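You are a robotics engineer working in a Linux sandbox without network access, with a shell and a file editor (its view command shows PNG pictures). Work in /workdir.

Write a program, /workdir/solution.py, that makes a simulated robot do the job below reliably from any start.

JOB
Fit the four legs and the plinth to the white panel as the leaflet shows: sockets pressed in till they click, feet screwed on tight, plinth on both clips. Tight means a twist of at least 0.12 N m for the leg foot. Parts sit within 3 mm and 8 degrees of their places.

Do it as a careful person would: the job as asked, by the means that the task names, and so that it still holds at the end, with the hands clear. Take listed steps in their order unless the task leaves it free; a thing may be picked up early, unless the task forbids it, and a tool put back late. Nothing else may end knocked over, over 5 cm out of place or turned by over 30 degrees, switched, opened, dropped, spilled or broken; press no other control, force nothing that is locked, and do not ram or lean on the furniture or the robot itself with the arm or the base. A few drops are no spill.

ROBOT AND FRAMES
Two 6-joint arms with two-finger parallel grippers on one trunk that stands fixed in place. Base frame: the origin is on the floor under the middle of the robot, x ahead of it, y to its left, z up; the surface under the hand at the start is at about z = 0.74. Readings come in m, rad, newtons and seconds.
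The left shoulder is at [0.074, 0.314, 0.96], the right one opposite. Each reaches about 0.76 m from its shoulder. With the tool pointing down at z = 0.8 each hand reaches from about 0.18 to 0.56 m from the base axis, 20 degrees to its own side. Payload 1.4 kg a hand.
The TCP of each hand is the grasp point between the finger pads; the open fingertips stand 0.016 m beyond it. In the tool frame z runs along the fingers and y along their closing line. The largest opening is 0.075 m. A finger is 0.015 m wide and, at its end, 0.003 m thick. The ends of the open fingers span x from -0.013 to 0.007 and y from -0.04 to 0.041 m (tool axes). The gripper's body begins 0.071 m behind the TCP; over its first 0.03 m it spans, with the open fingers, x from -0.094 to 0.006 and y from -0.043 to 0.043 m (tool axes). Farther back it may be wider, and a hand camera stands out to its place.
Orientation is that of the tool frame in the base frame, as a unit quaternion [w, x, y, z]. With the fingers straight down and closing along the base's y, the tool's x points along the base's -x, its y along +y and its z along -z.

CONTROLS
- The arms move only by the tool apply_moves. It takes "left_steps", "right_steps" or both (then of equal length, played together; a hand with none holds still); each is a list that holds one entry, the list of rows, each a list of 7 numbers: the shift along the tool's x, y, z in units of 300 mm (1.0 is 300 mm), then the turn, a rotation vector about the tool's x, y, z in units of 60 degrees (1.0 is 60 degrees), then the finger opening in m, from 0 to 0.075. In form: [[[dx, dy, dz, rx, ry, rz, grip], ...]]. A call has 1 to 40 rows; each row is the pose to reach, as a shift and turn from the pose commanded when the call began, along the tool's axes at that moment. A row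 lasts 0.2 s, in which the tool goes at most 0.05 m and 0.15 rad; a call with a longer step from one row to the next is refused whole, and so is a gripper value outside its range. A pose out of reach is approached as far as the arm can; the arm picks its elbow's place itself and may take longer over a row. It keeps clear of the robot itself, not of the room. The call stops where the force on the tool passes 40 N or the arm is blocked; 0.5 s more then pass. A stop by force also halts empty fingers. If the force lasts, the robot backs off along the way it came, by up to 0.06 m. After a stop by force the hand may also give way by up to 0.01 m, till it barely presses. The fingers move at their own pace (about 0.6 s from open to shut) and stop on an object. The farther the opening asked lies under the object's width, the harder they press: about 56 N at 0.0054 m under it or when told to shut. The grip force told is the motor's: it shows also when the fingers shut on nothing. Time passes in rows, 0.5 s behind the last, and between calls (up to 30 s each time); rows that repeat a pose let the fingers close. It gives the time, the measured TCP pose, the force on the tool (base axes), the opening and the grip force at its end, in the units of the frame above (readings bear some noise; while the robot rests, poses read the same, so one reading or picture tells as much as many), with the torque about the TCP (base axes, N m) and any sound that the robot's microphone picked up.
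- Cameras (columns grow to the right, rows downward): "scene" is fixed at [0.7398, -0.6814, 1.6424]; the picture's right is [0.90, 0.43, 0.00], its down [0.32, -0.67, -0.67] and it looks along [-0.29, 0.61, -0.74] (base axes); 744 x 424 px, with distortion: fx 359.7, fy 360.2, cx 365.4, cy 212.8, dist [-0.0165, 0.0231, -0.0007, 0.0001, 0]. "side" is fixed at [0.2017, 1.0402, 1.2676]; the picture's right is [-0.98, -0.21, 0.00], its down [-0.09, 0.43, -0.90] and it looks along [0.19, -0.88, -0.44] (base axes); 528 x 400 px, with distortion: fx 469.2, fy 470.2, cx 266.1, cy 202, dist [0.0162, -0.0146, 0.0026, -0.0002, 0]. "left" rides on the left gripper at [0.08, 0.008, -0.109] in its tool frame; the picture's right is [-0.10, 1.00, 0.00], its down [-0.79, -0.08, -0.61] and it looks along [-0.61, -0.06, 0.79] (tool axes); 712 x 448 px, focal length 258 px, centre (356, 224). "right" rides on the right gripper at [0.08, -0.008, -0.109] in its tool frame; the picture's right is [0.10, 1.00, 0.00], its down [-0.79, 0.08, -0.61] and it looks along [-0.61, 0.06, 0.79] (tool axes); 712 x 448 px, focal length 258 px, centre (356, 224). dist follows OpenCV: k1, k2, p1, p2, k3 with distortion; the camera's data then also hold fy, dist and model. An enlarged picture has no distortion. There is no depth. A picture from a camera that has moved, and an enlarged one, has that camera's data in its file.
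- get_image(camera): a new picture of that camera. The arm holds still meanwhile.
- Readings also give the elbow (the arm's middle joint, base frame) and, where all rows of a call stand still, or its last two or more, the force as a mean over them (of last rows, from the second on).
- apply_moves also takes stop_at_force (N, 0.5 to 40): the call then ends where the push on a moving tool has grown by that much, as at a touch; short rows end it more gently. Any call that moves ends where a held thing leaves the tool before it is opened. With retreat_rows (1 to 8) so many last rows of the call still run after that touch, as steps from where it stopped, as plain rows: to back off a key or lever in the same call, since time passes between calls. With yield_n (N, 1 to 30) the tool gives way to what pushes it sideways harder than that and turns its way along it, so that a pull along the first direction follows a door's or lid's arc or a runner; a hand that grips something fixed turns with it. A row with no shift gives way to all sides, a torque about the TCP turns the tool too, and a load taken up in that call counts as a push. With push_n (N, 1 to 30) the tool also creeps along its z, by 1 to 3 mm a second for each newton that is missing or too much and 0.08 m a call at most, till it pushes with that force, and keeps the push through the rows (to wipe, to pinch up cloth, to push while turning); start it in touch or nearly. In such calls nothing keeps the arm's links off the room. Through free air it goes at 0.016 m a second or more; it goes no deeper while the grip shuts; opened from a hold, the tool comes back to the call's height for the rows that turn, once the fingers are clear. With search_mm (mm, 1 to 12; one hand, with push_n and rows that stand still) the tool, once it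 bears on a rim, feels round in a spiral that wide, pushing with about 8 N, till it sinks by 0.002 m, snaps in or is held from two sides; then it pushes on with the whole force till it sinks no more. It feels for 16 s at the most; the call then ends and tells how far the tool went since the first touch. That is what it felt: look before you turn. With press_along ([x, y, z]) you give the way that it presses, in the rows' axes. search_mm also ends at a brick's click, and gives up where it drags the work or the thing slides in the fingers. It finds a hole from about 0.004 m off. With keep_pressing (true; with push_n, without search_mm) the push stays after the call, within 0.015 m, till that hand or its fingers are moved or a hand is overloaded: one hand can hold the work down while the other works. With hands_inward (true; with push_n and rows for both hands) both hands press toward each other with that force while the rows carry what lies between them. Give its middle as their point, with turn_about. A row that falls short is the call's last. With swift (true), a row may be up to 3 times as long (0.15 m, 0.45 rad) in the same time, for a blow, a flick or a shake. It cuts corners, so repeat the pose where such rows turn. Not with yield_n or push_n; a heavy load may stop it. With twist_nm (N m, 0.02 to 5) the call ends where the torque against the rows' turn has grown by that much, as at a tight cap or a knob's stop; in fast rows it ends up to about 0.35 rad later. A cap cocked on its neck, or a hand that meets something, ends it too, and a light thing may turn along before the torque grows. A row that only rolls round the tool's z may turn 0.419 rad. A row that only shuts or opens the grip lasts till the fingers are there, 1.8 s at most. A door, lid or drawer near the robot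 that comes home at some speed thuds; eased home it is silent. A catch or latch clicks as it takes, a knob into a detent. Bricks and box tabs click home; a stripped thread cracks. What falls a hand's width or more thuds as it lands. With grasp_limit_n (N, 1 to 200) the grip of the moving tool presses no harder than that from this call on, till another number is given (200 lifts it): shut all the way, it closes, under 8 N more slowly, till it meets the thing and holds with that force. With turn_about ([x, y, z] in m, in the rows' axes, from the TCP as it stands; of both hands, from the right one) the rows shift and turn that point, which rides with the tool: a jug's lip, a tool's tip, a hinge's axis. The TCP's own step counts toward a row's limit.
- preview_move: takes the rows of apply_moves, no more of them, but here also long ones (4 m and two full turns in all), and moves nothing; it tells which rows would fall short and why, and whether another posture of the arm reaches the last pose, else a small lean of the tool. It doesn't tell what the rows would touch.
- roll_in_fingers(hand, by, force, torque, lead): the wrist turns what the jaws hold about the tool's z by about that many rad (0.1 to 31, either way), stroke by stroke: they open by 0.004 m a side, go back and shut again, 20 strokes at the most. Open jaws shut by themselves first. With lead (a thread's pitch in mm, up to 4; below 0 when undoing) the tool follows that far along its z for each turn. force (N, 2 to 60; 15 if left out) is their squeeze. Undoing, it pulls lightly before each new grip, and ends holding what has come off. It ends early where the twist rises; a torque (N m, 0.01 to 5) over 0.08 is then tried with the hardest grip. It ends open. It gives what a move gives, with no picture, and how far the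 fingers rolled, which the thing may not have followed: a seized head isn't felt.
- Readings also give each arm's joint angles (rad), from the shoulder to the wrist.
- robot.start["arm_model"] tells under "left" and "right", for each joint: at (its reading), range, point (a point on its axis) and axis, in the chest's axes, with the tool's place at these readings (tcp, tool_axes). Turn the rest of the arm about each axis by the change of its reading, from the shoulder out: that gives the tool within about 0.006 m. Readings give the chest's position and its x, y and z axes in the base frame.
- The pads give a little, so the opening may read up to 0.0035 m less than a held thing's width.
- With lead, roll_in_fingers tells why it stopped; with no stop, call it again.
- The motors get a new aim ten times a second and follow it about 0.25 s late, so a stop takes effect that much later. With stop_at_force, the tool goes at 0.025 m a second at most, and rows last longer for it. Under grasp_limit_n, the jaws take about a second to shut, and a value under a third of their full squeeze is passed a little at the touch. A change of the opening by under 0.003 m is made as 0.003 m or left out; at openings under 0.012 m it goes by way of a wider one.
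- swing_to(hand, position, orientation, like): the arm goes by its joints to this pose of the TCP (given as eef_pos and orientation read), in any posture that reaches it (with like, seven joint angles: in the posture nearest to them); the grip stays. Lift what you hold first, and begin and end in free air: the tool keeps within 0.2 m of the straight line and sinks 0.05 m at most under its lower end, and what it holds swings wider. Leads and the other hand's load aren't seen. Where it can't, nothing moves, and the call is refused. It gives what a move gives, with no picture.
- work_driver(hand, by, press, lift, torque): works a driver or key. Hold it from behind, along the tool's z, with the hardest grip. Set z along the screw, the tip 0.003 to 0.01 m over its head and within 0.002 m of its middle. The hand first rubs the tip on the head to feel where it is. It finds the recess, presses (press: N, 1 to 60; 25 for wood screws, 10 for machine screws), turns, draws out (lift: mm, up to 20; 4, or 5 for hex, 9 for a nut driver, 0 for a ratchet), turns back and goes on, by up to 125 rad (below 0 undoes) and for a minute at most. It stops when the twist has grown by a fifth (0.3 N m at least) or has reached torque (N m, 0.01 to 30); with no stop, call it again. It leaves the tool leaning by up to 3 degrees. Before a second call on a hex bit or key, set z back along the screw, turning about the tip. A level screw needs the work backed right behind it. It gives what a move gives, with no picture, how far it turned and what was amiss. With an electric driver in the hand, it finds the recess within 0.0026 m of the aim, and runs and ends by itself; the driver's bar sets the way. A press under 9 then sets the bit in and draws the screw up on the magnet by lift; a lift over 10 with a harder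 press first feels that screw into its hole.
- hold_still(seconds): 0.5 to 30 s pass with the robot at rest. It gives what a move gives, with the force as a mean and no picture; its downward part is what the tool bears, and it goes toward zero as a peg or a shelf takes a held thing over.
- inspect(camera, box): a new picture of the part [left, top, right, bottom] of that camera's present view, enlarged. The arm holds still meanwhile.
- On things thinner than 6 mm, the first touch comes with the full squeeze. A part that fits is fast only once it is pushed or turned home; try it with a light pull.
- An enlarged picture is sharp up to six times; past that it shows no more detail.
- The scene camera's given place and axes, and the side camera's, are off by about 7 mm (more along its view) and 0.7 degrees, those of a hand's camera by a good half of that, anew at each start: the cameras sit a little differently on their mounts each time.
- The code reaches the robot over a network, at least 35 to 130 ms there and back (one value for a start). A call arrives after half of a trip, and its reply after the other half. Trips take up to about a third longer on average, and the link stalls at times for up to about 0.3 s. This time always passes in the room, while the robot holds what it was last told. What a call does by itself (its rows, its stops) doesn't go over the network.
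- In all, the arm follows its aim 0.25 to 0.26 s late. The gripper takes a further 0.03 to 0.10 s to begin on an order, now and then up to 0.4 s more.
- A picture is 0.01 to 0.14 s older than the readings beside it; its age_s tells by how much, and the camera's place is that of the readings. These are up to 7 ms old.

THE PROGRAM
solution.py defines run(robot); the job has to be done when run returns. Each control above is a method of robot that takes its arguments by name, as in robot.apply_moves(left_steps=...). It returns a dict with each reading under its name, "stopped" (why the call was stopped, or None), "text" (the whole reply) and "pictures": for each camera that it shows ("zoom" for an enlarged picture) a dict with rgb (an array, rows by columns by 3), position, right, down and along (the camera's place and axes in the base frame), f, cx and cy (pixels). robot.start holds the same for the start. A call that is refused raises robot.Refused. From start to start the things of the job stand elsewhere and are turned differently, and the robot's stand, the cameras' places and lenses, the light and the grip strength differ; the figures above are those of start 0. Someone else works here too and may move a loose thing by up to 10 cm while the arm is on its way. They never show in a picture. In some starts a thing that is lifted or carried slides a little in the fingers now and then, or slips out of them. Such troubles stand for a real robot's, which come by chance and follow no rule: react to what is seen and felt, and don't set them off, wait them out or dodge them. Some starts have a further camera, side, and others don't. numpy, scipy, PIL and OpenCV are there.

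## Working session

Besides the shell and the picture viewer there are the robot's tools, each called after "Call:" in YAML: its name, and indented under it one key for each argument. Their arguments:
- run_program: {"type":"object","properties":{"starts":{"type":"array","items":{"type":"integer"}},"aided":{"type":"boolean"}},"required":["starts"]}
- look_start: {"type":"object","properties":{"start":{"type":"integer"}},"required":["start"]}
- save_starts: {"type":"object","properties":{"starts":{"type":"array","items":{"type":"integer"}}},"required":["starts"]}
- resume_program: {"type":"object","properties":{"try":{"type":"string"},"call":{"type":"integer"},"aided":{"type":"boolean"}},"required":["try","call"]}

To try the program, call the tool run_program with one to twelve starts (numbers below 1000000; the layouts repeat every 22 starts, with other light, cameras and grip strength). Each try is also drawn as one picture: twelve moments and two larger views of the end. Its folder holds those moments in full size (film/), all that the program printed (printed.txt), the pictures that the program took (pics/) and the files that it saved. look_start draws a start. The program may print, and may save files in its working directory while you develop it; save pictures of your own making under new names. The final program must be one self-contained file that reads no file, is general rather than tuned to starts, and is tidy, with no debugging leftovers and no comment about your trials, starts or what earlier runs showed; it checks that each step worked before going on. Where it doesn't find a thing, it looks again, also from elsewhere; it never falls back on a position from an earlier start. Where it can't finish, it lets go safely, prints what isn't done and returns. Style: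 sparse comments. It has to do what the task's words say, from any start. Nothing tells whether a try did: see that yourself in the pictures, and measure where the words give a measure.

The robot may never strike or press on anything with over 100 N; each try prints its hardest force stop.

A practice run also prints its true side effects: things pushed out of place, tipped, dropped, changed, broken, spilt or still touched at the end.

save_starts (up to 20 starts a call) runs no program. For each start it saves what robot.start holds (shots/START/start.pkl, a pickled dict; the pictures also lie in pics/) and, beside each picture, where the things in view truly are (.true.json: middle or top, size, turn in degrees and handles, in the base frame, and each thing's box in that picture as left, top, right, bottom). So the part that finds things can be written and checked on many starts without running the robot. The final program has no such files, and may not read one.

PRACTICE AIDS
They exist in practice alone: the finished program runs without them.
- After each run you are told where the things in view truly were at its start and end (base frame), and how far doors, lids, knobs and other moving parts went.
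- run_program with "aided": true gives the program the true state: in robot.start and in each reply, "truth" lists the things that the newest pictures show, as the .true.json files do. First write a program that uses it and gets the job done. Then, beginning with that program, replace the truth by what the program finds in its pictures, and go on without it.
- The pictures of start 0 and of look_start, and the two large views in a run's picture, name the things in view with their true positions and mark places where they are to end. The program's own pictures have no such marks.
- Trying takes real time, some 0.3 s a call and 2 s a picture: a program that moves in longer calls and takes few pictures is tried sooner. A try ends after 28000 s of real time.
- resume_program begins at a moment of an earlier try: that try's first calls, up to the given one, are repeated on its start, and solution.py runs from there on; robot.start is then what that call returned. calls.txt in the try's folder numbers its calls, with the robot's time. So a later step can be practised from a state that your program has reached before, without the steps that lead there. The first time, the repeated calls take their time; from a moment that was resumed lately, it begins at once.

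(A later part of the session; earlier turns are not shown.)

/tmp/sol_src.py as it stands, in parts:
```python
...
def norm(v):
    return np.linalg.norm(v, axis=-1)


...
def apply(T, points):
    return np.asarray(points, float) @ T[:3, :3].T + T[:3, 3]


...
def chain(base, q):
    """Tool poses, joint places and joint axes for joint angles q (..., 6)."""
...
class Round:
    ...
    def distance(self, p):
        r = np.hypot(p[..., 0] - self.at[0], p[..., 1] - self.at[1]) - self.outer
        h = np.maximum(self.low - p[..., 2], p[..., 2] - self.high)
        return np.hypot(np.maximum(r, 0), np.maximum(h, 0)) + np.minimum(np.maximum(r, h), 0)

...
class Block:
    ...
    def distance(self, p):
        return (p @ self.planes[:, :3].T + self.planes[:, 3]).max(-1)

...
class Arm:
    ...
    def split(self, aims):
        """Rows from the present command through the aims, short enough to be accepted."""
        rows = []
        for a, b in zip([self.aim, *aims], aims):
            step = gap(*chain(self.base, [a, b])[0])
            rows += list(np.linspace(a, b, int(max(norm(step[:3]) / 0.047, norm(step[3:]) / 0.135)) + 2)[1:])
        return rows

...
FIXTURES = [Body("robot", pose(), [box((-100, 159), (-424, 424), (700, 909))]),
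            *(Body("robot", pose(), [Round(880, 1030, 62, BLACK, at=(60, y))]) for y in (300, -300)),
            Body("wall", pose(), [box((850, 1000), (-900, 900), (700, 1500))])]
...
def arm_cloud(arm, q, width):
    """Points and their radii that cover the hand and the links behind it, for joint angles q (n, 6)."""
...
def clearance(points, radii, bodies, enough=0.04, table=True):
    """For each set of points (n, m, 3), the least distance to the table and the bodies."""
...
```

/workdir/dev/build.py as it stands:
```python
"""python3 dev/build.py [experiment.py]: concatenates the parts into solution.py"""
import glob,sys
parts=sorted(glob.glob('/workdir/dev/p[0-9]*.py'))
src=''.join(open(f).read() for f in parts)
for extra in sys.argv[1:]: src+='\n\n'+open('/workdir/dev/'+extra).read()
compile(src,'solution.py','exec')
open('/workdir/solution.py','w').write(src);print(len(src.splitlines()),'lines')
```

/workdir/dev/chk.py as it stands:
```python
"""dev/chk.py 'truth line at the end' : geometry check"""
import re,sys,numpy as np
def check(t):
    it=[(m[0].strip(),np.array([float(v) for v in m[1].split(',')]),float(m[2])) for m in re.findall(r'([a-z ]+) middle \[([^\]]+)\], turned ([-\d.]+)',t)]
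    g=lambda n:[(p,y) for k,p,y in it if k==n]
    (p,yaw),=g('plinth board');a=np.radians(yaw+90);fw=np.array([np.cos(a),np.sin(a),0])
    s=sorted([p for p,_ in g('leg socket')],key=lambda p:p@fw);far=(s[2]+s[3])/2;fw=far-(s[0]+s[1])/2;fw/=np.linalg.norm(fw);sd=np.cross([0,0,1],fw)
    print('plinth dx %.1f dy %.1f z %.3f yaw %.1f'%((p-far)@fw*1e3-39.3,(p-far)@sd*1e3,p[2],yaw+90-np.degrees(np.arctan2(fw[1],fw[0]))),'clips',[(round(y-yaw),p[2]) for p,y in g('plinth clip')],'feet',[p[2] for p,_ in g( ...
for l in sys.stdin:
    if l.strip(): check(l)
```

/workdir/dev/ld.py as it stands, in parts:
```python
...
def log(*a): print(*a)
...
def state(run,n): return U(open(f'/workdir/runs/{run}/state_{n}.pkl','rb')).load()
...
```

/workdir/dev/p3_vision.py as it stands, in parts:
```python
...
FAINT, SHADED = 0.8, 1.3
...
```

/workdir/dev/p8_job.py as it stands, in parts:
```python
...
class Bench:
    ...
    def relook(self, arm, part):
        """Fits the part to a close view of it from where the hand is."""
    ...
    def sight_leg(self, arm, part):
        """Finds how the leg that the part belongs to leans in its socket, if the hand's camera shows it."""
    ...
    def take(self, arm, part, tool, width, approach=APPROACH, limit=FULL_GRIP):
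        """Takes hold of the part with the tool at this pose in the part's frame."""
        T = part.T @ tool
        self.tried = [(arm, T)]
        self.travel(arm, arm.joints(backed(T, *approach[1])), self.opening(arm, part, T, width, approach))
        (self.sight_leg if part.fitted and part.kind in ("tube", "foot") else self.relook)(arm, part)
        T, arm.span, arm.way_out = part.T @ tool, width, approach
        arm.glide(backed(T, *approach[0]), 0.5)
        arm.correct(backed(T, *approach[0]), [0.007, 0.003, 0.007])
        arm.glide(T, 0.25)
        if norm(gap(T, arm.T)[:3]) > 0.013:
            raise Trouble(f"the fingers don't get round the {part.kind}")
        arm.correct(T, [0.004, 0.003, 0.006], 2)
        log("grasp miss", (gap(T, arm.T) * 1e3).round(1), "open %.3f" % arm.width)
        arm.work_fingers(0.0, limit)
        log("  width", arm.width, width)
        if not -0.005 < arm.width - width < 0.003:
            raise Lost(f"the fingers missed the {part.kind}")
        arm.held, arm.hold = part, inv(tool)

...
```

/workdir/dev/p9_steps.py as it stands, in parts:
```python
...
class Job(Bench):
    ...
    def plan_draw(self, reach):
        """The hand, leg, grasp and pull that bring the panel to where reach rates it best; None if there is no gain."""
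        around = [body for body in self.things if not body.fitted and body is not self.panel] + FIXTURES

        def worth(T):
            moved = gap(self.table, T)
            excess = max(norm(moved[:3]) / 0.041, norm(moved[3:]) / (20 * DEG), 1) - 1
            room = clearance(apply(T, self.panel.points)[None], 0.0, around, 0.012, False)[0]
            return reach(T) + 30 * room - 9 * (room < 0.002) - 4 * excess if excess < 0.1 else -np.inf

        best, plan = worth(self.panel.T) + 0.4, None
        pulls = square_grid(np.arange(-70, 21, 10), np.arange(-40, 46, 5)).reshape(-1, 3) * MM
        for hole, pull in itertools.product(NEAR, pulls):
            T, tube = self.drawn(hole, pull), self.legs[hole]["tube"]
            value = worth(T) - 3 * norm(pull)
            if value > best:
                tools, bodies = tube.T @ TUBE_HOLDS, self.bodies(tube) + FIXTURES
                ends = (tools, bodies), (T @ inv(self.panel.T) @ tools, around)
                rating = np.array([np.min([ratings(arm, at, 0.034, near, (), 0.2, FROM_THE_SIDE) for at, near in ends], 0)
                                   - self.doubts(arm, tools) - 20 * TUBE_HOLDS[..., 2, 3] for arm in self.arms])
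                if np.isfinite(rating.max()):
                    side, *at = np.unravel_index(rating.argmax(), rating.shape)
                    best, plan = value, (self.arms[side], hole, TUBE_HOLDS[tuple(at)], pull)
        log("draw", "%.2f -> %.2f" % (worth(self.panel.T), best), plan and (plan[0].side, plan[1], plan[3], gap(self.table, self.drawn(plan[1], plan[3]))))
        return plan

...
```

```bash
cd /workdir; python3 dev/chk.py <<'E'
leg tube middle [0.427, -0.216, 0.825], turned -81.0 degrees; leg tube middle [0.45, -0.017, 0.825], turned -127.0 degrees; leg tube middle [0.269, -0.197, 0.825], turned 72.0 degrees; leg tube middle [0.291, 0.001, 0.825], turned 22.0 degrees; plinth clip middle [0.456, -0.017, 0.796], turned -97.0 degrees; plinth clip middle [0.434, -0.217, 0.796], turned -98.0 degrees; plinth board middle [0.478, -0.121, 0.83], turned -96.0 degrees; leg socket middle [0.427, -0.216, 0.767], turned -138.0 degrees; leg socket middle [0.268, -0.197, 0.768], turned -153.0 degrees; leg socket middle [0.45, -0.017, 0.767], turned -128.0 degrees; leg socket middle [0.291, 0.001, 0.768], turned 8.0 degrees; leg foot middle [0.45, -0.017, 0.886], turned -125.0 degrees; leg foot middle [0.427, -0.216, 0.886], turned -160.0 degrees; leg foot middle [0.269, -0.197, 0.886], turned 174.0 degrees; leg foot middle [0.291, 0.001, 0.886], turned -119.0 degrees
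plinth clip middle [0.514, 0.088, 0.796], turned -99.0 degrees; plinth clip middle [0.484, -0.11, 0.796], turned -99.0 degrees; plinth board middle [0.53, -0.016, 0.83], turned -99.0 degrees; leg socket middle [0.349, 0.113, 0.768], turned 163.0 degrees; leg socket middle [0.32, -0.085, 0.768], turned -62.0 degrees; leg socket middle [0.478, -0.108, 0.767], turned 85.0 degrees; leg socket middle [0.507, 0.09, 0.767], turned 27.0 degrees
plinth clip middle [0.461, 0.036, 0.796], turned -99.0 degrees; plinth clip middle [0.429, -0.162, 0.796], turned -99.0 degrees; plinth board middle [0.478, -0.068, 0.83], turned -99.0 degrees; leg socket middle [0.265, -0.135, 0.768], turned -175.0 degrees; leg socket middle [0.297, 0.063, 0.767], turned 93.0 degrees; leg socket middle [0.455, 0.037, 0.767], turned 62.0 degrees; leg socket middle [0.423, -0.16, 0.767], turned 42.0 degrees
E
for r in 055_start4 055_start18; do dev/L $r | grep "plinth off\|twist" | cut -c1-60 | tr '\n' ';' ; echo; done
```

```text
plinth dx 0.1 dy 0.1 z 0.830 yaw 0.6 clips [(-1, np.float64(0.796)), (-2, np.float64(0.796))] feet [np.float64(0.886), np.float64(0.886), np.float64(0.886), np.float64(0.886)]
plinth dx -1.6 dy -1.5 z 0.830 yaw -0.7 clips [(0, np.float64(0.796)), (0, np.float64(0.796))] feet []
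plinth dx 0.0 dy -0.2 z 0.830 yaw 0.2 clips [(0, np.float64(0.796)), (0, np.float64(0.796))] feet []
  twist 0.07 0.15 12 12.9 [ 0.1 -1.1 -0.8];  twist 0.32 0.36 12 12.0 [ 0.7 -0.3 -0. ];  twist 0.37 0.37 12 10.4 [ 1.  -1.1  0.7];  twist 0.04 0.16 12 12.7 [ 3.6 -0.2  1.2];  twist 0.29 0.33 12 10.8 [-0.2 -1.4 -0.6];  twist 0.32 0.39 12 10.9 [ 0.8 -0.8 -0.8];  twist 0.13 0.26 12 13.3 [ 0.3 -3.   0.4];  twist 0.21 0.26 12 10.3 [ 0.6  0.7 -0.7];  twist 0.24 0.19 12 7.9 [ 0.9 -0.7  0. ];  twist 0.28 0.34 14 12.9 [ 0.5  2.7 -0.3];  twist 0.32 0.33 14 10.1 [1.2 0.4 0.6];  twist 0.06 0.25 12 13.3 [ 1.3 -1.1 -0.8];  twist 0.22 0.42 12 11.3 [ 0.5 -0.3  0.1];  twist 0.24 0.37 12 8.9 [-0.  -1.1 -1.2];plinth off [17.1356 -3.2677 37.7867] [ 0.0857 -0.1509  0.455;plinth off [-1.7138 -2.8866 12.371 ] [-0.6046  1.1479 -0.221;plinth off [ 0.9931 -0.1552  1.2847] [ 0.3923 -0.4147  0.053;
  twist 0.15 0.25 12 12.5 [ 1.1 -1.4  0.4];  twist 0.35 0.35 12 9.4 [ 2.6 -1.4  1.5];  twist 0.32 0.36 12 11.4 [ 3.2 -1.8  1.3];  twist 0.01 0.16 12 13.6 [ 2.9 -2.3 -4. ];  twist 0.16 0.33 12 7.8 [ 4.7 -0.6 -0.8];  twist 0.30 0.46 14 11.4 [ 5.5  0.2 -1.1];  twist 0.18 0.33 14 7.2 [ 4.9 -1.4 -1.1];  twist 0.34 0.48 16 14.5 [ 4.8 -1.  -0.3];  twist 0.43 0.52 16 14.6 [ 6.2 -0.2 -0.2];  twist 0.16 0.18 12 13.6 [ 0.6 -1.5 -0.4];  twist 0.41 0.37 12 10.9 [ 2.2  0.1 -1.7];  twist 0.36 0.38 12 10.7 [ 2.8 -1.1 -0. ];  twist -0.01 0.13 12 12.6 [ 3.8 -0.2  0.7];  twist 0.14 0.26 12 7.6 [ 2.8  0.5 -1.4];  twist 0.26 0.32 14 9.4 [ 1.8 -0.2 -1.4];  twist 0.33 0.50 14 15.1 [ 3.6 -0.4 -0.6];plinth off [19.0717 -0.4647 37.1044] [ 1.3339 -0.5514  0.422;plinth off [-1.3418 -0.3973 14.4727] [ 0.0649  0.7114 -0.415;plinth off [2.3297 0.2399 2.1199] [ 0.6426 -0.4664  0.1908];plinth off [ 0.6826 -0.9779 13.518 ] [ 0.6894 -0.7592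  0.261;plinth off [-0.9196 -1.1927  1.6545] [ 0.475  -0.2197 -0.359;
```

```bash
cd /workdir/dev; grep -h "meet the robot\|robot itself\|other arm" ../runs/0[45]*/log.txt | cut -c1-200 | sed 's/.*apply_moves//' | sort | uniq -c | head -20; cat > /tmp/t.py <<'E'
exec(open('/workdir/dev/ld.py').read())
for f in sorted(glob.glob('/workdir/runs/05[45]*/log.txt')):
    L=open(f).read().split('\n')
    for i,l in enumerate(L):
        if "meet the robot" in l:
            n=next(int(k.split()[2]) for k in L[i:] if k.startswith('== checkpoint'))
            B=state(f.split('/')[-2],n)[0];arm=B.arms['right hand' in l]
            print(f[14:-8],arm.side,arm.q.round(2),arm.width,arm.errors[6:9])
            for name in ('true','read'):
                if name=='read': arm.frames=lambda q: chain(arm.base,q)
                pts,rad=arm_cloud(arm,arm.q[None],arm.width)
                for b in FIXTURES[:3]:
                    d=b.distance(pts[0])-rad;k=d.argmin();print('  ',name,'%.0f'%(d.min()*1e3),pts[0,k].round(3),rad[k],end='')
                print()
E
python3 /tmp/t.py
```

```text
      1   left hand out of reach, approached as far as the arm can: row 3 (row 3: the arm would meet the other arm; short by 0.015 m and 0.035 rad)
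      1   left hand out of reach, approached as far as the arm can: row 3 (row 3: the arm would meet the other arm; short by 0.018 m and 0.035 rad)
      1   left hand out of reach, approached as far as the arm can: row 4 (row 4: the arm would meet the robot's body; short by 0.004 m and 0.035 rad)
      1   right hand out of reach, approached as far as the arm can: row 2 (row 2: the arm would meet the robot's body; short by 0.007 m and 0.017 rad)
055_start15 left [ 0.94  0.44  0.78 -0.81 -0.62  0.86] 0.0746 [ 0.0178 -0.0027 -0.0019]
   true 24 [0.183 0.444 0.861] 0.0   true 97 [0.208 0.358 0.873] 0.0   true 590 [0.241 0.324 0.828] 0.0
   read 21 [0.18  0.413 0.823] 0.0   read 91 [0.196 0.369 0.865] 0.0   read 600 [0.229 0.336 0.818] 0.0
055_start4 right [ 1.16  0.81 -0.15 -0.97  0.41  1.64] 0.061 [ 0.0212  0.0009 -0.0045]
   true 16 [0.175 0.121 0.876] 0.0   true 110 [0.204 0.205 0.899] 0.0   true 146 [ 0.152 -0.1    1.133] 0.042
   read 1 [0.16  0.135 0.885] 0.0   read 92 [0.19  0.217 0.916] 0.0   read 145 [ 0.145 -0.106  1.142] 0.042
```

```bash
cd /workdir; grep -n -B7 -A9 "stopped" runs/055_start18/log.txt | grep -v "anchor\|\[v" | cut -c1-220 | head -40
```

```text
62-trim [ 0.5103 -0.9604 -0.    ] 0.2170288344311988
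63-trim [0.191 0.047 0.   ] 0.30885726796303636
64-  poke [-1.6  0.1 -1.5]
65-  drag [-1.   0.2 -4.2] [ 2.8 -3.4  5.8]
66-  press 4 [-0.9 -0.1  3.8] [-5.7  6.3  4.9]
67-  press 9 [-1.8  0.6  0.1] [ 1.4 -2.1 10.8]
68:  #137 t162 apply_moves  stopped in row 3 (left hand): the arm was blocked; the commanded pose is now the measured one
69-  press 14 [-0.2 -0.3  1.6] [-1.3  2.5  2. ]
70-  #138 t163 swing_to {'hand': 'left', 'like': [0.717, 1.033, 0.0, 1.166, 0.194, 1.566, 0.061]} 
71-  #142 t167 swing_to {'hand': 'left', 'like': [0.717, 0.84, 0.0, 1.237, 0.323, 1.566, 0.059]} 
72-  #144 t173 swing_to {'hand': 'right', 'like': [-0.749, -0.45, 0.0, 1.82, 1.121, 1.576, -0.003]} 
73-relook socket 0.67 142 [ 1.6 -1.5  2.1 -2.5 -4.   0. ]
75-  correct [ 1.9  0.4  1.  -0.6 -5.4 -2.5] [  0.1   3.5 -10.7   2.5  -3.2  -2.1]
76-  correct [ 0.4  1.  -1.3  1.6  0.3 -0.4] [ 1.1  5.4 -5.2 -0.6  1.3 -1.7]
77-grasp miss [-0.4 -1.   1.3 -1.6 -0.3  0.4] open 0.075
--
229-  press 18 [ 0.7 -2.3 -2.5] [-0.3 -0.1 19.6]
230-  press 21 [ 0.3 -2.  -3.5] [-1.7  0.7 23.4]
231-  press 24 [-0.5 -2.5 -4. ] [-0.3 -0.4 26.7]
232-  press 26 [-0.8 -2.3 -4.5] [ 0.2  0.3 28.1]
233-  press 28 [-1.9 -1.4 -6.7] [-0.2  0.1 29.7]
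234-  press 30 [-3.2 -0.  -9.2] [-0.5  0.2 32.4]
235-  press 33 [-3.3 -0.1 -9.7] [ 1.2 -3.1 36.5]
236:  #309 t375 apply_moves  heard: snap | stopped in row 3 (left hand): the force on the tool passed its limit at 40 N (the readings are from after the stop); the commanded pose is now the measured one
237-  press 36 [ 1.4  2.9 -1.2] [1.9 0.5 4.7]
238-  #310 t376 swing_to {'hand': 'left', 'like': [0.838, 0.754, 0.0, 1.73, 0.778, 1.906, -1.019]} 
239-relook socket 0.64 96 [  0.6   3.5   0.2  -0.2 -11.1  -0.1]
241-== checkpoint 316 fit_socket
242-##### fit_tube (65, -100) t382 t198
243-plan tube value 3.06 left [0.3876 0.5389 0.8018] lean 0 tilt 50 None
244-  #317 t384 swing_to {'hand': 'left', 'like': [0.86, 0.613, 0.0, 1.613, 1.042, 1.899, -0.995]} 
245-relook tube 0.88 132 [-0.3 -0.8  0.4 -1.1 -0.7  0. ]
```

```bash
cd /workdir; dev/L 055_start18 | grep "#####\|^plan\|press\|snap\|stopped\|pull\|relook socket\|hold" | awk '/fit_tube/{exit} 1' | cut -c1-150; for r in 055_start4 055_start15 055_start16; do dev/L $r | grep -A1 "snap" | grep press | cut -c1-12 | tr '\n' ' '; echo; done
```

```text
##### fit_socket (65, -100) t65 t121
plan socket value 3.29 left [0.565  0.2256 0.7593] lean 1 tilt 40 None
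relook socket 0.86 189 [ -0.1  -0.8   0.9  -0.9 -11.5   0.1]
hold 0.78/157 0.78/160 [-0.1  0.1 -0.5  3.1 -3.2 -3.3]
hold 0.55/80 0.55/80 [-0.2  0.2 -0.3  0.6  1.3  0.3]
  press 4 [-0.9 -0.1  3.8] [-5.7  6.3  4.9]
  press 9 [-1.8  0.6  0.1] [ 1.4 -2.1 10.8]
  #137 t162 apply_moves  stopped in row 3 (left hand): the arm was blocked; the commanded pose is now the measured one
  press 14 [-0.2 -0.3  1.6] [-1.3  2.5  2. ]
relook socket 0.67 142 [ 1.6 -1.5  2.1 -2.5 -4.   0. ]
  press 4 [-0.7  0.2  2.1] [4.5 1.1 6.5]
  press 9 [-1.1  0.   1. ] [-8.1 -4.5 10.8]
  press 14 [-1.2 -0.1  0.1] [ 6.1  3.4 16.7]
  press 18 [-1.8 -0.3 -1.4] [ 1.6  1.3 21.9]
  #154 t187 apply_moves  heard: snap
  press 21 [-1.8 -0.4 -5.4] [-3.3 -1.2 22.9]
relook socket 0.64 134 [ 1.  -1.1 -2.3  2.2  1.9 -0.2]
##### fit_socket (65, 100) t172 t193
plan socket value 3.81 left [0.4567 0.4064 0.7601] lean 1 tilt 15 None
relook socket 0.74 159 [  0.8  -0.6  -0.4   2.6 -13.7   0.2]
hold 0.74/142 0.74/143 [-1.6 -0.7  1.  -1.6  6.2 -0.7]
hold 0.74/146 0.75/151 [-0.5  0.1 -0.5 -0.1  2.7  0.4]
  press 4 [-0.3  0.   3. ] [-11.4   6.5   4.2]
  press 9 [-0.7  0.3  1.3] [ 8.1 -3.6 11.7]
  press 14 [-0.9  0.3 -1. ] [-0.7  0.5 15.4]
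  #183 t226 apply_moves  heard: snap
  press 18 [-1.6  0.4 -5.5] [-1.4  0.3 20. ]
relook socket 0.66 140 [ 0.3 -1.  -1.3 -1.1 -3.5 -0. ]
##### fit_socket (-95, -100) t233 t198
plan socket value 3.80 left [0.4491 0.2109 0.7677] lean 1 tilt 15 None
relook socket 0.74 160 [ 0.7  0.4 -0.1  1.6 -7.8 -0. ]
hold 0.75/145 0.76/147 [-1.2  0.1  1.4  1.5  1.2 -0.7]
hold 0.68/122 0.68/123 [ 0.1  0.1 -0.3  0.2  0.7  0.6]
  press 4 [-0.5 -0.3  3.1] [-5.1  8.   4.3]
  press 9 [-0.6 -0.2  1.2] [ 3.1 -4.1 11.7]
  press 14 [-1.2  0.7 -1.2] [-5.2  5.2 14.7]
  #211 t260 apply_moves  heard: snap
  press 18 [-1.5  0.7 -5.4] [ 0.3  0.6 19.1]
relook socket 0.70 153 [-0.5 -1.6 -1.5 -0.2  2.7  0. ]
##### fit_socket (-95, 100) t266 t198
plan socket value 3.41 left [0.2964 0.3158 0.7609] lean 27 tilt 20 None
relook socket 0.64 107 [ 0.2 -0.5  0.7  3.2 -0.5  2.6]
hold 0.40/36 0.71/110 [ 2.7  1.1  3.1 24.  14.1 14.5]
hold 0.71/123 0.73/129 [ 0.  -0.2  0.1  0.4  0.6 -4. ]
hold 0.58/77 0.70/98 [ -2.7   0.2  -0.2  -3.6  73.3 -20.8]
  press 4 [ 0.2 -0.7  5.7] [-5.2  6.1  5.1]
  press 9 [ 0.6 -1.7  2.5] [ 0.  -1.3 10.5]
  press 14 [ 0.7 -2.2  0.6] [-0.8 -0.4 16.6]
  press 18 [ 0.7 -2.3 -2.5] [-0.3 -0.1 19.6]
  press 21 [ 0.3 -2.  -3.5] [-1.7  0.7 23.4]
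  press 24 [-0.5 -2.5 -4. ] [-0.3 -0.4 26.7]
  press 26 [-0.8 -2.3 -4.5] [ 0.2  0.3 28.1]
  press 28 [-1.9 -1.4 -6.7] [-0.2  0.1 29.7]
  press 30 [-3.2 -0.  -9.2] [-0.5  0.2 32.4]
  press 33 [-3.3 -0.1 -9.7] [ 1.2 -3.1 36.5]
  #309 t375 apply_moves  heard: snap | stopped in row 3 (left hand): the force on the tool passed its limit at 40 N (the readings are from after the s
  press 36 [ 1.4  2.9 -1.2] [1.9 0.5 4.7]
relook socket 0.64 96 [  0.6   3.5   0.2  -0.2 -11.1  -0.1]
  press 18 [   press 24 [   press 18 [   press 18 [ 
  press 18 [   press 18 [   press 21 [   press 14 [ 
  press 14 [   press 21 [   press 18 [   press 18 [ 
```

```bash
cd /workdir/dev; python3 - <<'E'
def sub(f,a,b,n=1):
    s=open(f).read();assert s.count(a)==n,(f,a,s.count(a));open(f,'w').write(s.replace(a,b))
sub('p8_job.py','''        (self.sight_leg if part.fitted and part.kind in ("tube", "foot") else self.relook)(arm, part)
''','''        if not part.fitted:
            self.relook(arm, part)
        elif part.kind in ("tube", "foot"):
            self.sight_leg(arm, part)
        else:
            with contextlib.suppress(Lost):
                self.relook(arm, part)
''')
sub('p9_steps.py','''            room = clearance(apply(T, self.panel.points)[None], 0.0, around, 0.012, False)[0]
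            return reach(T) + 30 * room - 9 * (room < 0.002) - 4 * excess if excess < 0.1 else -np.inf
''','''            return reach(T) - 4 * excess if excess < 0.1 else -np.inf
''')
sub('p9_steps.py','''            value = worth(T) - 3 * norm(pull)
''','''            room = clearance(apply(T, self.panel.points)[None], 0.0, around, 0.018, False)[0]
            value = worth(T) - 3 * norm(pull) - 30 * (0.018 - room) - 9 * (room < 0.002)
''')
E
cd ..; python3 dev/build.py h.py
cd dev; python3 t_reach.py "[(0.46,-0.1)]" & python3 t_reach.py "[(0.46,0.1)]"; wait
```

```text
2563 lines
0.46 0.1  1.9  2.1  P  1.6 d |  2.0  2.1  P  1.6 d | -inf> 2.0[-35   9  -9]  1.8  P  0.8 d | -inf> 1.7[-35   9  -9]  1.8  P -inf  
0.46 -0.1  2.1  1.9  P  2.2 d |  2.1  2.0  P  2.1 d |  2.0 -inf> 2.0[-35  -9   9]  P -inf   | -inf> 2.1[-17  39  -4]  0.7>-inf[-42   3  -1]  P -inf  
```

Call:
run_program:
  starts: [12,31,25,36,39,23]

```text
start 12: the program ran to its end; ended at 1165 s after 863 calls; force stops 0; side effects: none; picture: runs/056_start12/film.png
truly, at the start (base frame, m): leg tube middle [0.565, 0.473, 0.803], turned -6.0 degrees; leg tube middle [0.541, 0.35, 0.803], turned -29.0 degrees; leg tube middle [0.5, 0.412, 0.803], turned 178.0 degrees; leg tube middle [0.589, 0.174, 0.803], turned -109.0 degrees; plinth clip middle [0.462, 0.501, 0.748], turned 64.0 degrees; plinth clip middle [0.66, -0.011, 0.748], turned 90.0 degrees; plinth board middle [0.434, -0.375, 0.82], turned 176.0 degrees; leg socket middle [0.291, 0.361, 0.767], turned -95.0 degrees; leg socket middle [0.382, 0.547, 0.76], turned -92.0 degrees; leg socket middle [0.361, 0.457, 0.76], turned 75.0 degrees; leg socket middle [0.48, 0.264, 0.76], turned -120.0 degrees; leg foot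 middle [0.371, -0.171, 0.768], turned -90.0 degrees; leg foot middle [0.371, -0.259, 0.768], turned -90.0 degrees; leg foot middle [0.282, -0.27, 0.762], turned -152.0 degrees; leg foot middle [0.639, -0.182, 0.762], turned 50.0 degrees; foot block middle [0.415, -0.215, 0.752], turned -90.0 degrees
truly, at the end (base frame, m): leg tube middle [0.315, -0.05, 0.826], turned -75.0 degrees; leg tube middle [0.475, 0.149, 0.826], turned -59.0 degrees; leg tube middle [0.474, -0.049, 0.826], turned 118.0 degrees; leg tube middle [0.315, 0.15, 0.825], turned -118.0 degrees; plinth clip middle [0.481, -0.049, 0.797], turned -89.0 degrees; plinth clip middle [0.66, -0.011, 0.748], turned 90.0 degrees; plinth board middle [0.434, -0.375, 0.82], turned 176.0 degrees; leg socket middle [0.315, 0.15, 0.768], turned -145.0 degrees; leg socket middle [0.475, 0.15, 0.768], turned -162.0 degrees; leg socket middle [0.475, -0.05, 0.768], turned 3.0 degrees; leg socket middle [0.315, -0.05, 0.768], turned -169.0 degrees; leg foot middle [0.371, -0.171, 0.768], turned -90.0 degrees; leg foot middle [0.371, -0.259, 0.768], turned -90.0 degrees; leg foot middle [0.282, -0.27, 0.762], turned -152.0 degrees; leg foot middle [0.639, -0.182, 0.762], turned 50.0 degrees; socket block middle [0.33, 0.313, 0.749], turned -96.0 degrees
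fit clip (far left leg): no clip can be brought to its place
fit clip (far left leg): no clip can be brought to its place
fit clip (far left leg): no clip can be brought to its place
fit clip (far left leg): no clip can be brought to its place
fit clip (far left leg): no clip can be brought to its place
fit clip (far left leg): no clip can be brought to its place
fit clip (far left leg): no clip can be brought to its place
Not done: fit clip (far left leg), fit foot (far right leg), fit foot (far left leg), fit foot (near right leg), fit foot (near left leg), tighten (far right leg), tighten (far left leg), tighten (near right leg), tighten (near left leg), fit plinth

start 31: the program ran to its end; ended at 3192 s after 2143 calls; force stops 0; side effects: none; picture: runs/056_start31/film.png
truly, at the start (base frame, m): leg tube middle [0.33, 0.42, 0.803], turned -98.0 degrees; leg tube middle [0.544, 0.414, 0.803], turned -23.0 degrees; leg tube middle [0.381, 0.296, 0.803], turned -10.0 degrees; leg tube middle [0.608, 0.208, 0.803], turned -10.0 degrees; plinth clip middle [0.621, 0.33, 0.748], turned 18.0 degrees; plinth clip middle [0.524, 0.226, 0.748], turned 168.0 degrees; plinth board middle [0.521, -0.52, 0.82], turned 171.0 degrees; leg socket middle [0.289, 0.231, 0.761], turned -165.0 degrees; leg socket middle [0.583, 0.134, 0.76], turned -33.0 degrees; leg socket middle [0.464, 0.322, 0.76], turned -13.0 degrees; leg socket middle [0.444, 0.126, 0.767], turned -90.0 degrees; leg foot middle [0.34, -0.41, 0.762], turned -136.0 degrees; leg foot middle [0.421, -0.409, 0.768], turned -90.0 degrees; leg foot middle [0.658, -0.253, 0.762], turned -100.0 degrees; leg foot middle [0.595, -0.359, 0.762], turned -115.0 degrees; end unit floor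 middle [0.46, -0.1, 0.749], turned -90.0 degrees
truly, at the end (base frame, m): leg tube middle [0.312, -0.024, 0.825], turned 105.0 degrees; leg tube middle [0.47, 0.0, 0.825], turned -151.0 degrees; leg tube middle [0.501, -0.196, 0.825], turned -135.0 degrees; leg tube middle [0.343, -0.221, 0.825], turned -144.0 degrees; plinth clip middle [0.476, 0.001, 0.796], turned -82.0 degrees; plinth clip middle [0.507, -0.195, 0.796], turned -82.0 degrees; plinth board middle [0.521, -0.52, 0.82], turned 171.0 degrees; leg socket middle [0.343, -0.221, 0.768], turned 84.0 degrees; leg socket middle [0.47, 0.001, 0.767], turned -37.0 degrees; leg socket middle [0.312, -0.024, 0.768], turned -87.0 degrees; leg socket middle [0.501, -0.197, 0.767], turned -119.0 degrees; leg foot middle [0.343, -0.221, 0.886], turned 168.0 degrees; leg foot middle [0.501, -0.196, 0.886], turned -136.0 degrees; leg foot middle [0.311, -0.024, 0.886], turned -167.0 degrees; leg foot middle [0.47, 0.0, 0.886], turned -162.0 degrees; foot block middle [0.465, -0.364, 0.752], turned -90.0 degrees
fit tube (near right leg): the tube doesn't go in
fit plinth: the plinth can't be brought to its place
fit plinth: the plinth can't be brought to its place
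fit plinth: the plinth can't be brought to its place
fit plinth: the plinth can't be brought to its place
fit plinth: the plinth can't be brought to its place
fit plinth: the plinth can't be brought to its place
fit plinth: the plinth can't be brought to its place
Not done: fit plinth

start 25: the program ran to its end; ended at 2029 s after 1227 calls; force stops 0; side effects: none; picture: runs/056_start25/film.png
truly, at the start (base frame, m): leg tube middle [0.367, 0.498, 0.803], turned 76.0 degrees; leg tube middle [0.538, 0.553, 0.803], turned -91.0 degrees; leg tube middle [0.558, 0.332, 0.803], turned 159.0 degrees; leg tube middle [0.435, 0.505, 0.803], turned -42.0 degrees; plinth clip middle [0.622, 0.422, 0.748], turned 1.0 degrees; plinth clip middle [0.537, 0.405, 0.748], turned -128.0 degrees; plinth board middle [0.495, -0.309, 0.82], turned 175.0 degrees; leg socket middle [0.293, 0.571, 0.76], turned 16.0 degrees; leg socket middle [0.299, 0.324, 0.761], turned 38.0 degrees; leg socket middle [0.444, 0.414, 0.767], turned -90.0 degrees; leg socket middle [0.3, 0.408, 0.761], turned 172.0 degrees; leg foot middle [0.338, -0.126, 0.762], turned -115.0 degrees; leg foot middle [0.547, -0.414, 0.762], turned -106.0 degrees; leg foot middle [0.337, -0.213, 0.762], turned -71.0 degrees; leg foot middle [0.636, -0.115, 0.762], turned -154.0 degrees; foot block middle [0.465, -0.165, 0.752], turned -90.0 degrees
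truly, at the end (base frame, m): leg tube middle [0.506, 0.195, 0.825], turned -53.0 degrees; leg tube middle [0.347, 0.213, 0.825], turned 112.0 degrees; leg tube middle [0.324, 0.015, 0.825], turned 34.0 degrees; leg tube middle [0.484, -0.003, 0.825], turned 166.0 degrees; plinth clip middle [0.491, -0.004, 0.796], turned -96.0 degrees; plinth clip middle [0.512, 0.195, 0.796], turned -96.0 degrees; plinth board middle [0.536, 0.092, 0.83], turned -96.0 degrees; leg socket middle [0.483, -0.003, 0.767], turned -82.0 degrees; leg socket middle [0.325, 0.015, 0.768], turned -52.0 degrees; leg socket middle [0.506, 0.196, 0.768], turned -128.0 degrees; leg socket middle [0.347, 0.214, 0.767], turned 142.0 degrees; leg foot middle [0.506, 0.195, 0.886], turned -156.0 degrees; leg foot middle [0.324, 0.016, 0.886], turned -132.0 degrees; leg foot middle [0.484, -0.003, 0.886], turned -132.0 degrees; leg foot middle [0.347, 0.213, 0.886], turned 139.0 degrees; socket block middle [0.4, 0.37, 0.749], turned -90.0 degrees
All steps are done.

start 36: the program ran to its end; ended at 2198 s after 1443 calls; force stops 0; side effects: none; picture: runs/056_start36/film.png
truly, at the start (base frame, m): leg tube middle [0.282, 0.352, 0.803], turned 4.0 degrees; leg tube middle [0.253, 0.472, 0.803], turned 67.0 degrees; leg tube middle [0.511, 0.451, 0.803], turned 60.0 degrees; leg tube middle [0.56, 0.362, 0.803], turned 132.0 degrees; plinth clip middle [0.478, 0.279, 0.748], turned -84.0 degrees; plinth clip middle [0.485, 0.182, 0.748], turned -64.0 degrees; plinth board middle [0.543, -0.483, 0.82], turned -160.0 degrees; leg socket middle [0.251, 0.244, 0.761], turned -53.0 degrees; leg socket middle [0.416, 0.435, 0.76], turned 40.0 degrees; leg socket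 middle [0.378, 0.333, 0.76], turned -55.0 degrees; leg socket middle [0.394, 0.176, 0.767], turned -90.0 degrees; leg foot middle [0.271, -0.386, 0.762], turned 58.0 degrees; leg foot middle [0.274, -0.291, 0.762], turned 100.0 degrees; leg foot middle [0.459, -0.271, 0.768], turned -90.0 degrees; leg foot middle [0.623, -0.182, 0.762], turned -55.0 degrees; foot block middle [0.415, -0.315, 0.752], turned -90.0 degrees
truly, at the end (base frame, m): leg tube middle [0.293, 0.063, 0.825], turned -143.0 degrees; leg tube middle [0.254, -0.133, 0.825], turned -144.0 degrees; leg tube middle [0.411, -0.164, 0.825], turned -97.0 degrees; leg tube middle [0.449, 0.032, 0.825], turned -3.0 degrees; plinth clip middle [0.418, -0.165, 0.796], turned -102.0 degrees; plinth clip middle [0.456, 0.031, 0.796], turned -101.0 degrees; plinth board middle [0.468, -0.075, 0.83], turned -101.0 degrees; leg socket middle [0.293, 0.063, 0.768], turned 155.0 degrees; leg socket middle [0.254, -0.133, 0.768], turned -39.0 degrees; leg socket middle [0.45, 0.033, 0.768], turned 12.0 degrees; leg socket middle [0.412, -0.164, 0.767], turned -132.0 degrees; leg foot middle [0.254, -0.133, 0.886], turned 66.0 degrees; leg foot middle [0.449, 0.032, 0.886], turned 48.0 degrees; leg foot middle [0.411, -0.164, 0.886], turned -158.0 degrees; leg foot middle [0.293, 0.063, 0.886], turned -110.0 degrees; foot block middle [0.415, -0.315, 0.752], turned -90.0 degrees
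fit socket (far left leg): the fingers missed the socket
fit socket (near left leg): the right arm was stopped: fell short
All steps are done.

start 39: the program ran to its end; ended at 3039 s after 2054 calls; force stops 0; side effects: none; picture: runs/056_start39/film.png
truly, at the start (base frame, m): leg tube middle [0.334, 0.517, 0.803], turned -3.0 degrees; leg tube middle [0.389, 0.577, 0.803], turned 111.0 degrees; leg tube middle [0.454, 0.575, 0.803], turned 131.0 degrees; leg tube middle [0.579, 0.53, 0.803], turned 84.0 degrees; plinth clip middle [0.589, 0.438, 0.748], turned -129.0 degrees; plinth clip middle [0.581, 0.333, 0.748], turned -126.0 degrees; plinth board middle [0.587, -0.332, 0.82], turned -155.0 degrees; leg socket middle [0.327, 0.432, 0.761], turned -24.0 degrees; leg socket middle [0.375, 0.317, 0.767], turned -96.0 degrees; leg socket middle [0.495, 0.499, 0.76], turned 85.0 degrees; leg socket middle [0.462, 0.309, 0.767], turned -96.0 degrees; leg foot middle [0.457, -0.119, 0.768], turned -87.0 degrees; leg foot middle [0.461, -0.206, 0.768], turned -87.0 degrees; leg foot middle [0.356, -0.105, 0.762], turned 65.0 degrees; leg foot middle [0.374, -0.246, 0.762], turned -99.0 degrees; end unit floor middle [0.46, 0.1, 0.749], turned -90.0 degrees
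truly, at the end (base frame, m): leg tube middle [0.353, 0.224, 0.825], turned -146.0 degrees; leg tube middle [0.306, 0.029, 0.825], turned -70.0 degrees; leg tube middle [0.508, 0.187, 0.825], turned -11.0 degrees; leg tube middle [0.463, -0.007, 0.825], turned -59.0 degrees; plinth clip middle [0.514, 0.185, 0.796], turned -105.0 degrees; plinth clip middle [0.468, -0.002, 0.796], turned -47.0 degrees; plinth board middle [0.587, -0.332, 0.82], turned -155.0 degrees; leg socket middle [0.352, 0.224, 0.768], turned -48.0 degrees; leg socket middle [0.307, 0.029, 0.768], turned -161.0 degrees; leg socket middle [0.463, -0.007, 0.767], turned -2.0 degrees; leg socket middle [0.508, 0.188, 0.767], turned -121.0 degrees; leg foot middle [0.508, 0.187, 0.886], turned -168.0 degrees; leg foot middle [0.353, 0.224, 0.886], turned -139.0 degrees; leg foot middle [0.463, -0.007, 0.886], turned -128.0 degrees; leg foot middle [0.306, 0.029, 0.886], turned -150.0 degrees; socket block middle [0.423, 0.356, 0.749], turned -96.0 degrees
fit socket (far right leg): the fingers missed the socket
fit socket (far right leg): the fingers missed the socket
fit socket (far right leg): the fingers missed the socket
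fit socket (far left leg): the fingers missed the socket
fit foot (far right leg): the fingers missed the foot
fit plinth: the clip can't be gripped again
fit plinth: the clip can't be gripped again
fit plinth: the clip can't be gripped again
fit plinth: the clip can't be gripped again
fit plinth: the clip can't be gripped again
fit plinth: the clip can't be gripped again
fit plinth: the clip can't be gripped again
Not done: fit plinth

start 23: the program ran to its end; ended at 2319 s after 1409 calls; force stops 0; side effects: none; picture: runs/056_start23/film.png
truly, at the start (base frame, m): leg tube middle [0.667, 0.413, 0.803], turned 178.0 degrees; leg tube middle [0.611, 0.154, 0.803], turned -30.0 degrees; leg tube middle [0.643, 0.348, 0.803], turned 94.0 degrees; leg tube middle [0.519, 0.331, 0.803], turned -145.0 degrees; plinth clip middle [0.625, 0.254, 0.748], turned -110.0 degrees; plinth clip middle [0.535, 0.209, 0.748], turned -44.0 degrees; plinth board middle [0.51, -0.488, 0.82], turned 167.0 degrees; leg socket middle [0.313, 0.493, 0.76], turned -49.0 degrees; leg socket middle [0.311, 0.159, 0.761], turned 77.0 degrees; leg socket middle [0.435, 0.326, 0.76], turned -115.0 degrees; leg socket middle [0.484, 0.46, 0.76], turned 118.0 degrees; leg foot middle [0.413, -0.302, 0.768], turned -88.0 degrees; leg foot middle [0.32, -0.303, 0.762], turned 169.0 degrees; leg foot middle [0.612, -0.292, 0.762], turned 0.0 degrees; leg foot middle [0.504, -0.387, 0.768], turned -88.0 degrees; end unit floor middle [0.46, -0.05, 0.749], turned -90.0 degrees
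truly, at the end (base frame, m): leg tube middle [0.338, 0.067, 0.825], turned 44.0 degrees; leg tube middle [0.496, 0.044, 0.825], turned -141.0 degrees; leg tube middle [0.308, -0.131, 0.825], turned -50.0 degrees; leg tube middle [0.467, -0.154, 0.825], turned 77.0 degrees; plinth clip middle [0.503, 0.043, 0.796], turned -99.0 degrees; plinth clip middle [0.473, -0.155, 0.796], turned -99.0 degrees; plinth board middle [0.521, -0.061, 0.83], turned -98.0 degrees; leg socket middle [0.496, 0.044, 0.768], turned -129.0 degrees; leg socket middle [0.467, -0.154, 0.767], turned -65.0 degrees; leg socket middle [0.308, -0.131, 0.768], turned 175.0 degrees; leg socket middle [0.338, 0.067, 0.768], turned -129.0 degrees; leg foot middle [0.307, -0.131, 0.886], turned -151.0 degrees; leg foot middle [0.496, 0.044, 0.886], turned 102.0 degrees; leg foot middle [0.467, -0.154, 0.886], turned -65.0 degrees; leg foot middle [0.338, 0.067, 0.886], turned -111.0 degrees; foot block middle [0.458, -0.345, 0.752], turned -88.0 degrees
fit socket (far left leg): the fingers missed the socket
fit clip (far right leg): the fingers missed the clip
All steps are done.
```

```bash
cd /workdir; ls; ls dev; wc -l dev/p*.py; ls runs 2>/dev/null | tail -10
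```

```text
dev
pics
runs
shots
solution.py
start0
L
build.py
chk.py
e1.py
e10.py
e11.py
e12.py
e13.py
e14.py
e2.py
e3.py
e4.py
e5.py
e6.py
e7.py
e8.py
e9.py
h.py
lay.py
ld.py
lib0.py
mon.sh
mont.py
old
old1
p1_math.py
p2_shapes.py
p3_vision.py
p4_arm.py
p5_room.py
p6_find.py
p7_grasp.py
p8_job.py
p9_steps.py
plot.py
t_hold.py
t_hold2.py
t_leg.py
t_lie.py
t_pl.py
t_reach.py
t_route.py
t_tight.py
t_tight2.py
tools.py
vidx.py
x1.py
x10.py
x11.py
x12.py
x13.py
x14.py
x15.py
x16.py
x17.py
x18.py
x19.py
x2.py
x20.py
x21.py
x22.py
x23.py
x24.py
x25.py
x26.py
x27.py
x28.py
x29.py
x3.py
x30.py
x31.py
x4.py
x5.py
x6.py
x7.py
x8.py
x9.py
   183 dev/p1_math.py
   169 dev/p2_shapes.py
   178 dev/p3_vision.py
   362 dev/p4_arm.py
   122 dev/p5_room.py
   303 dev/p6_find.py
    75 dev/p7_grasp.py
   453 dev/p8_job.py
   644 dev/p9_steps.py
    19 dev/plot.py
  2508 total
055_start15
055_start16
055_start18
055_start4
056_start12
056_start23
056_start25
056_start31
056_start36
056_start39
```

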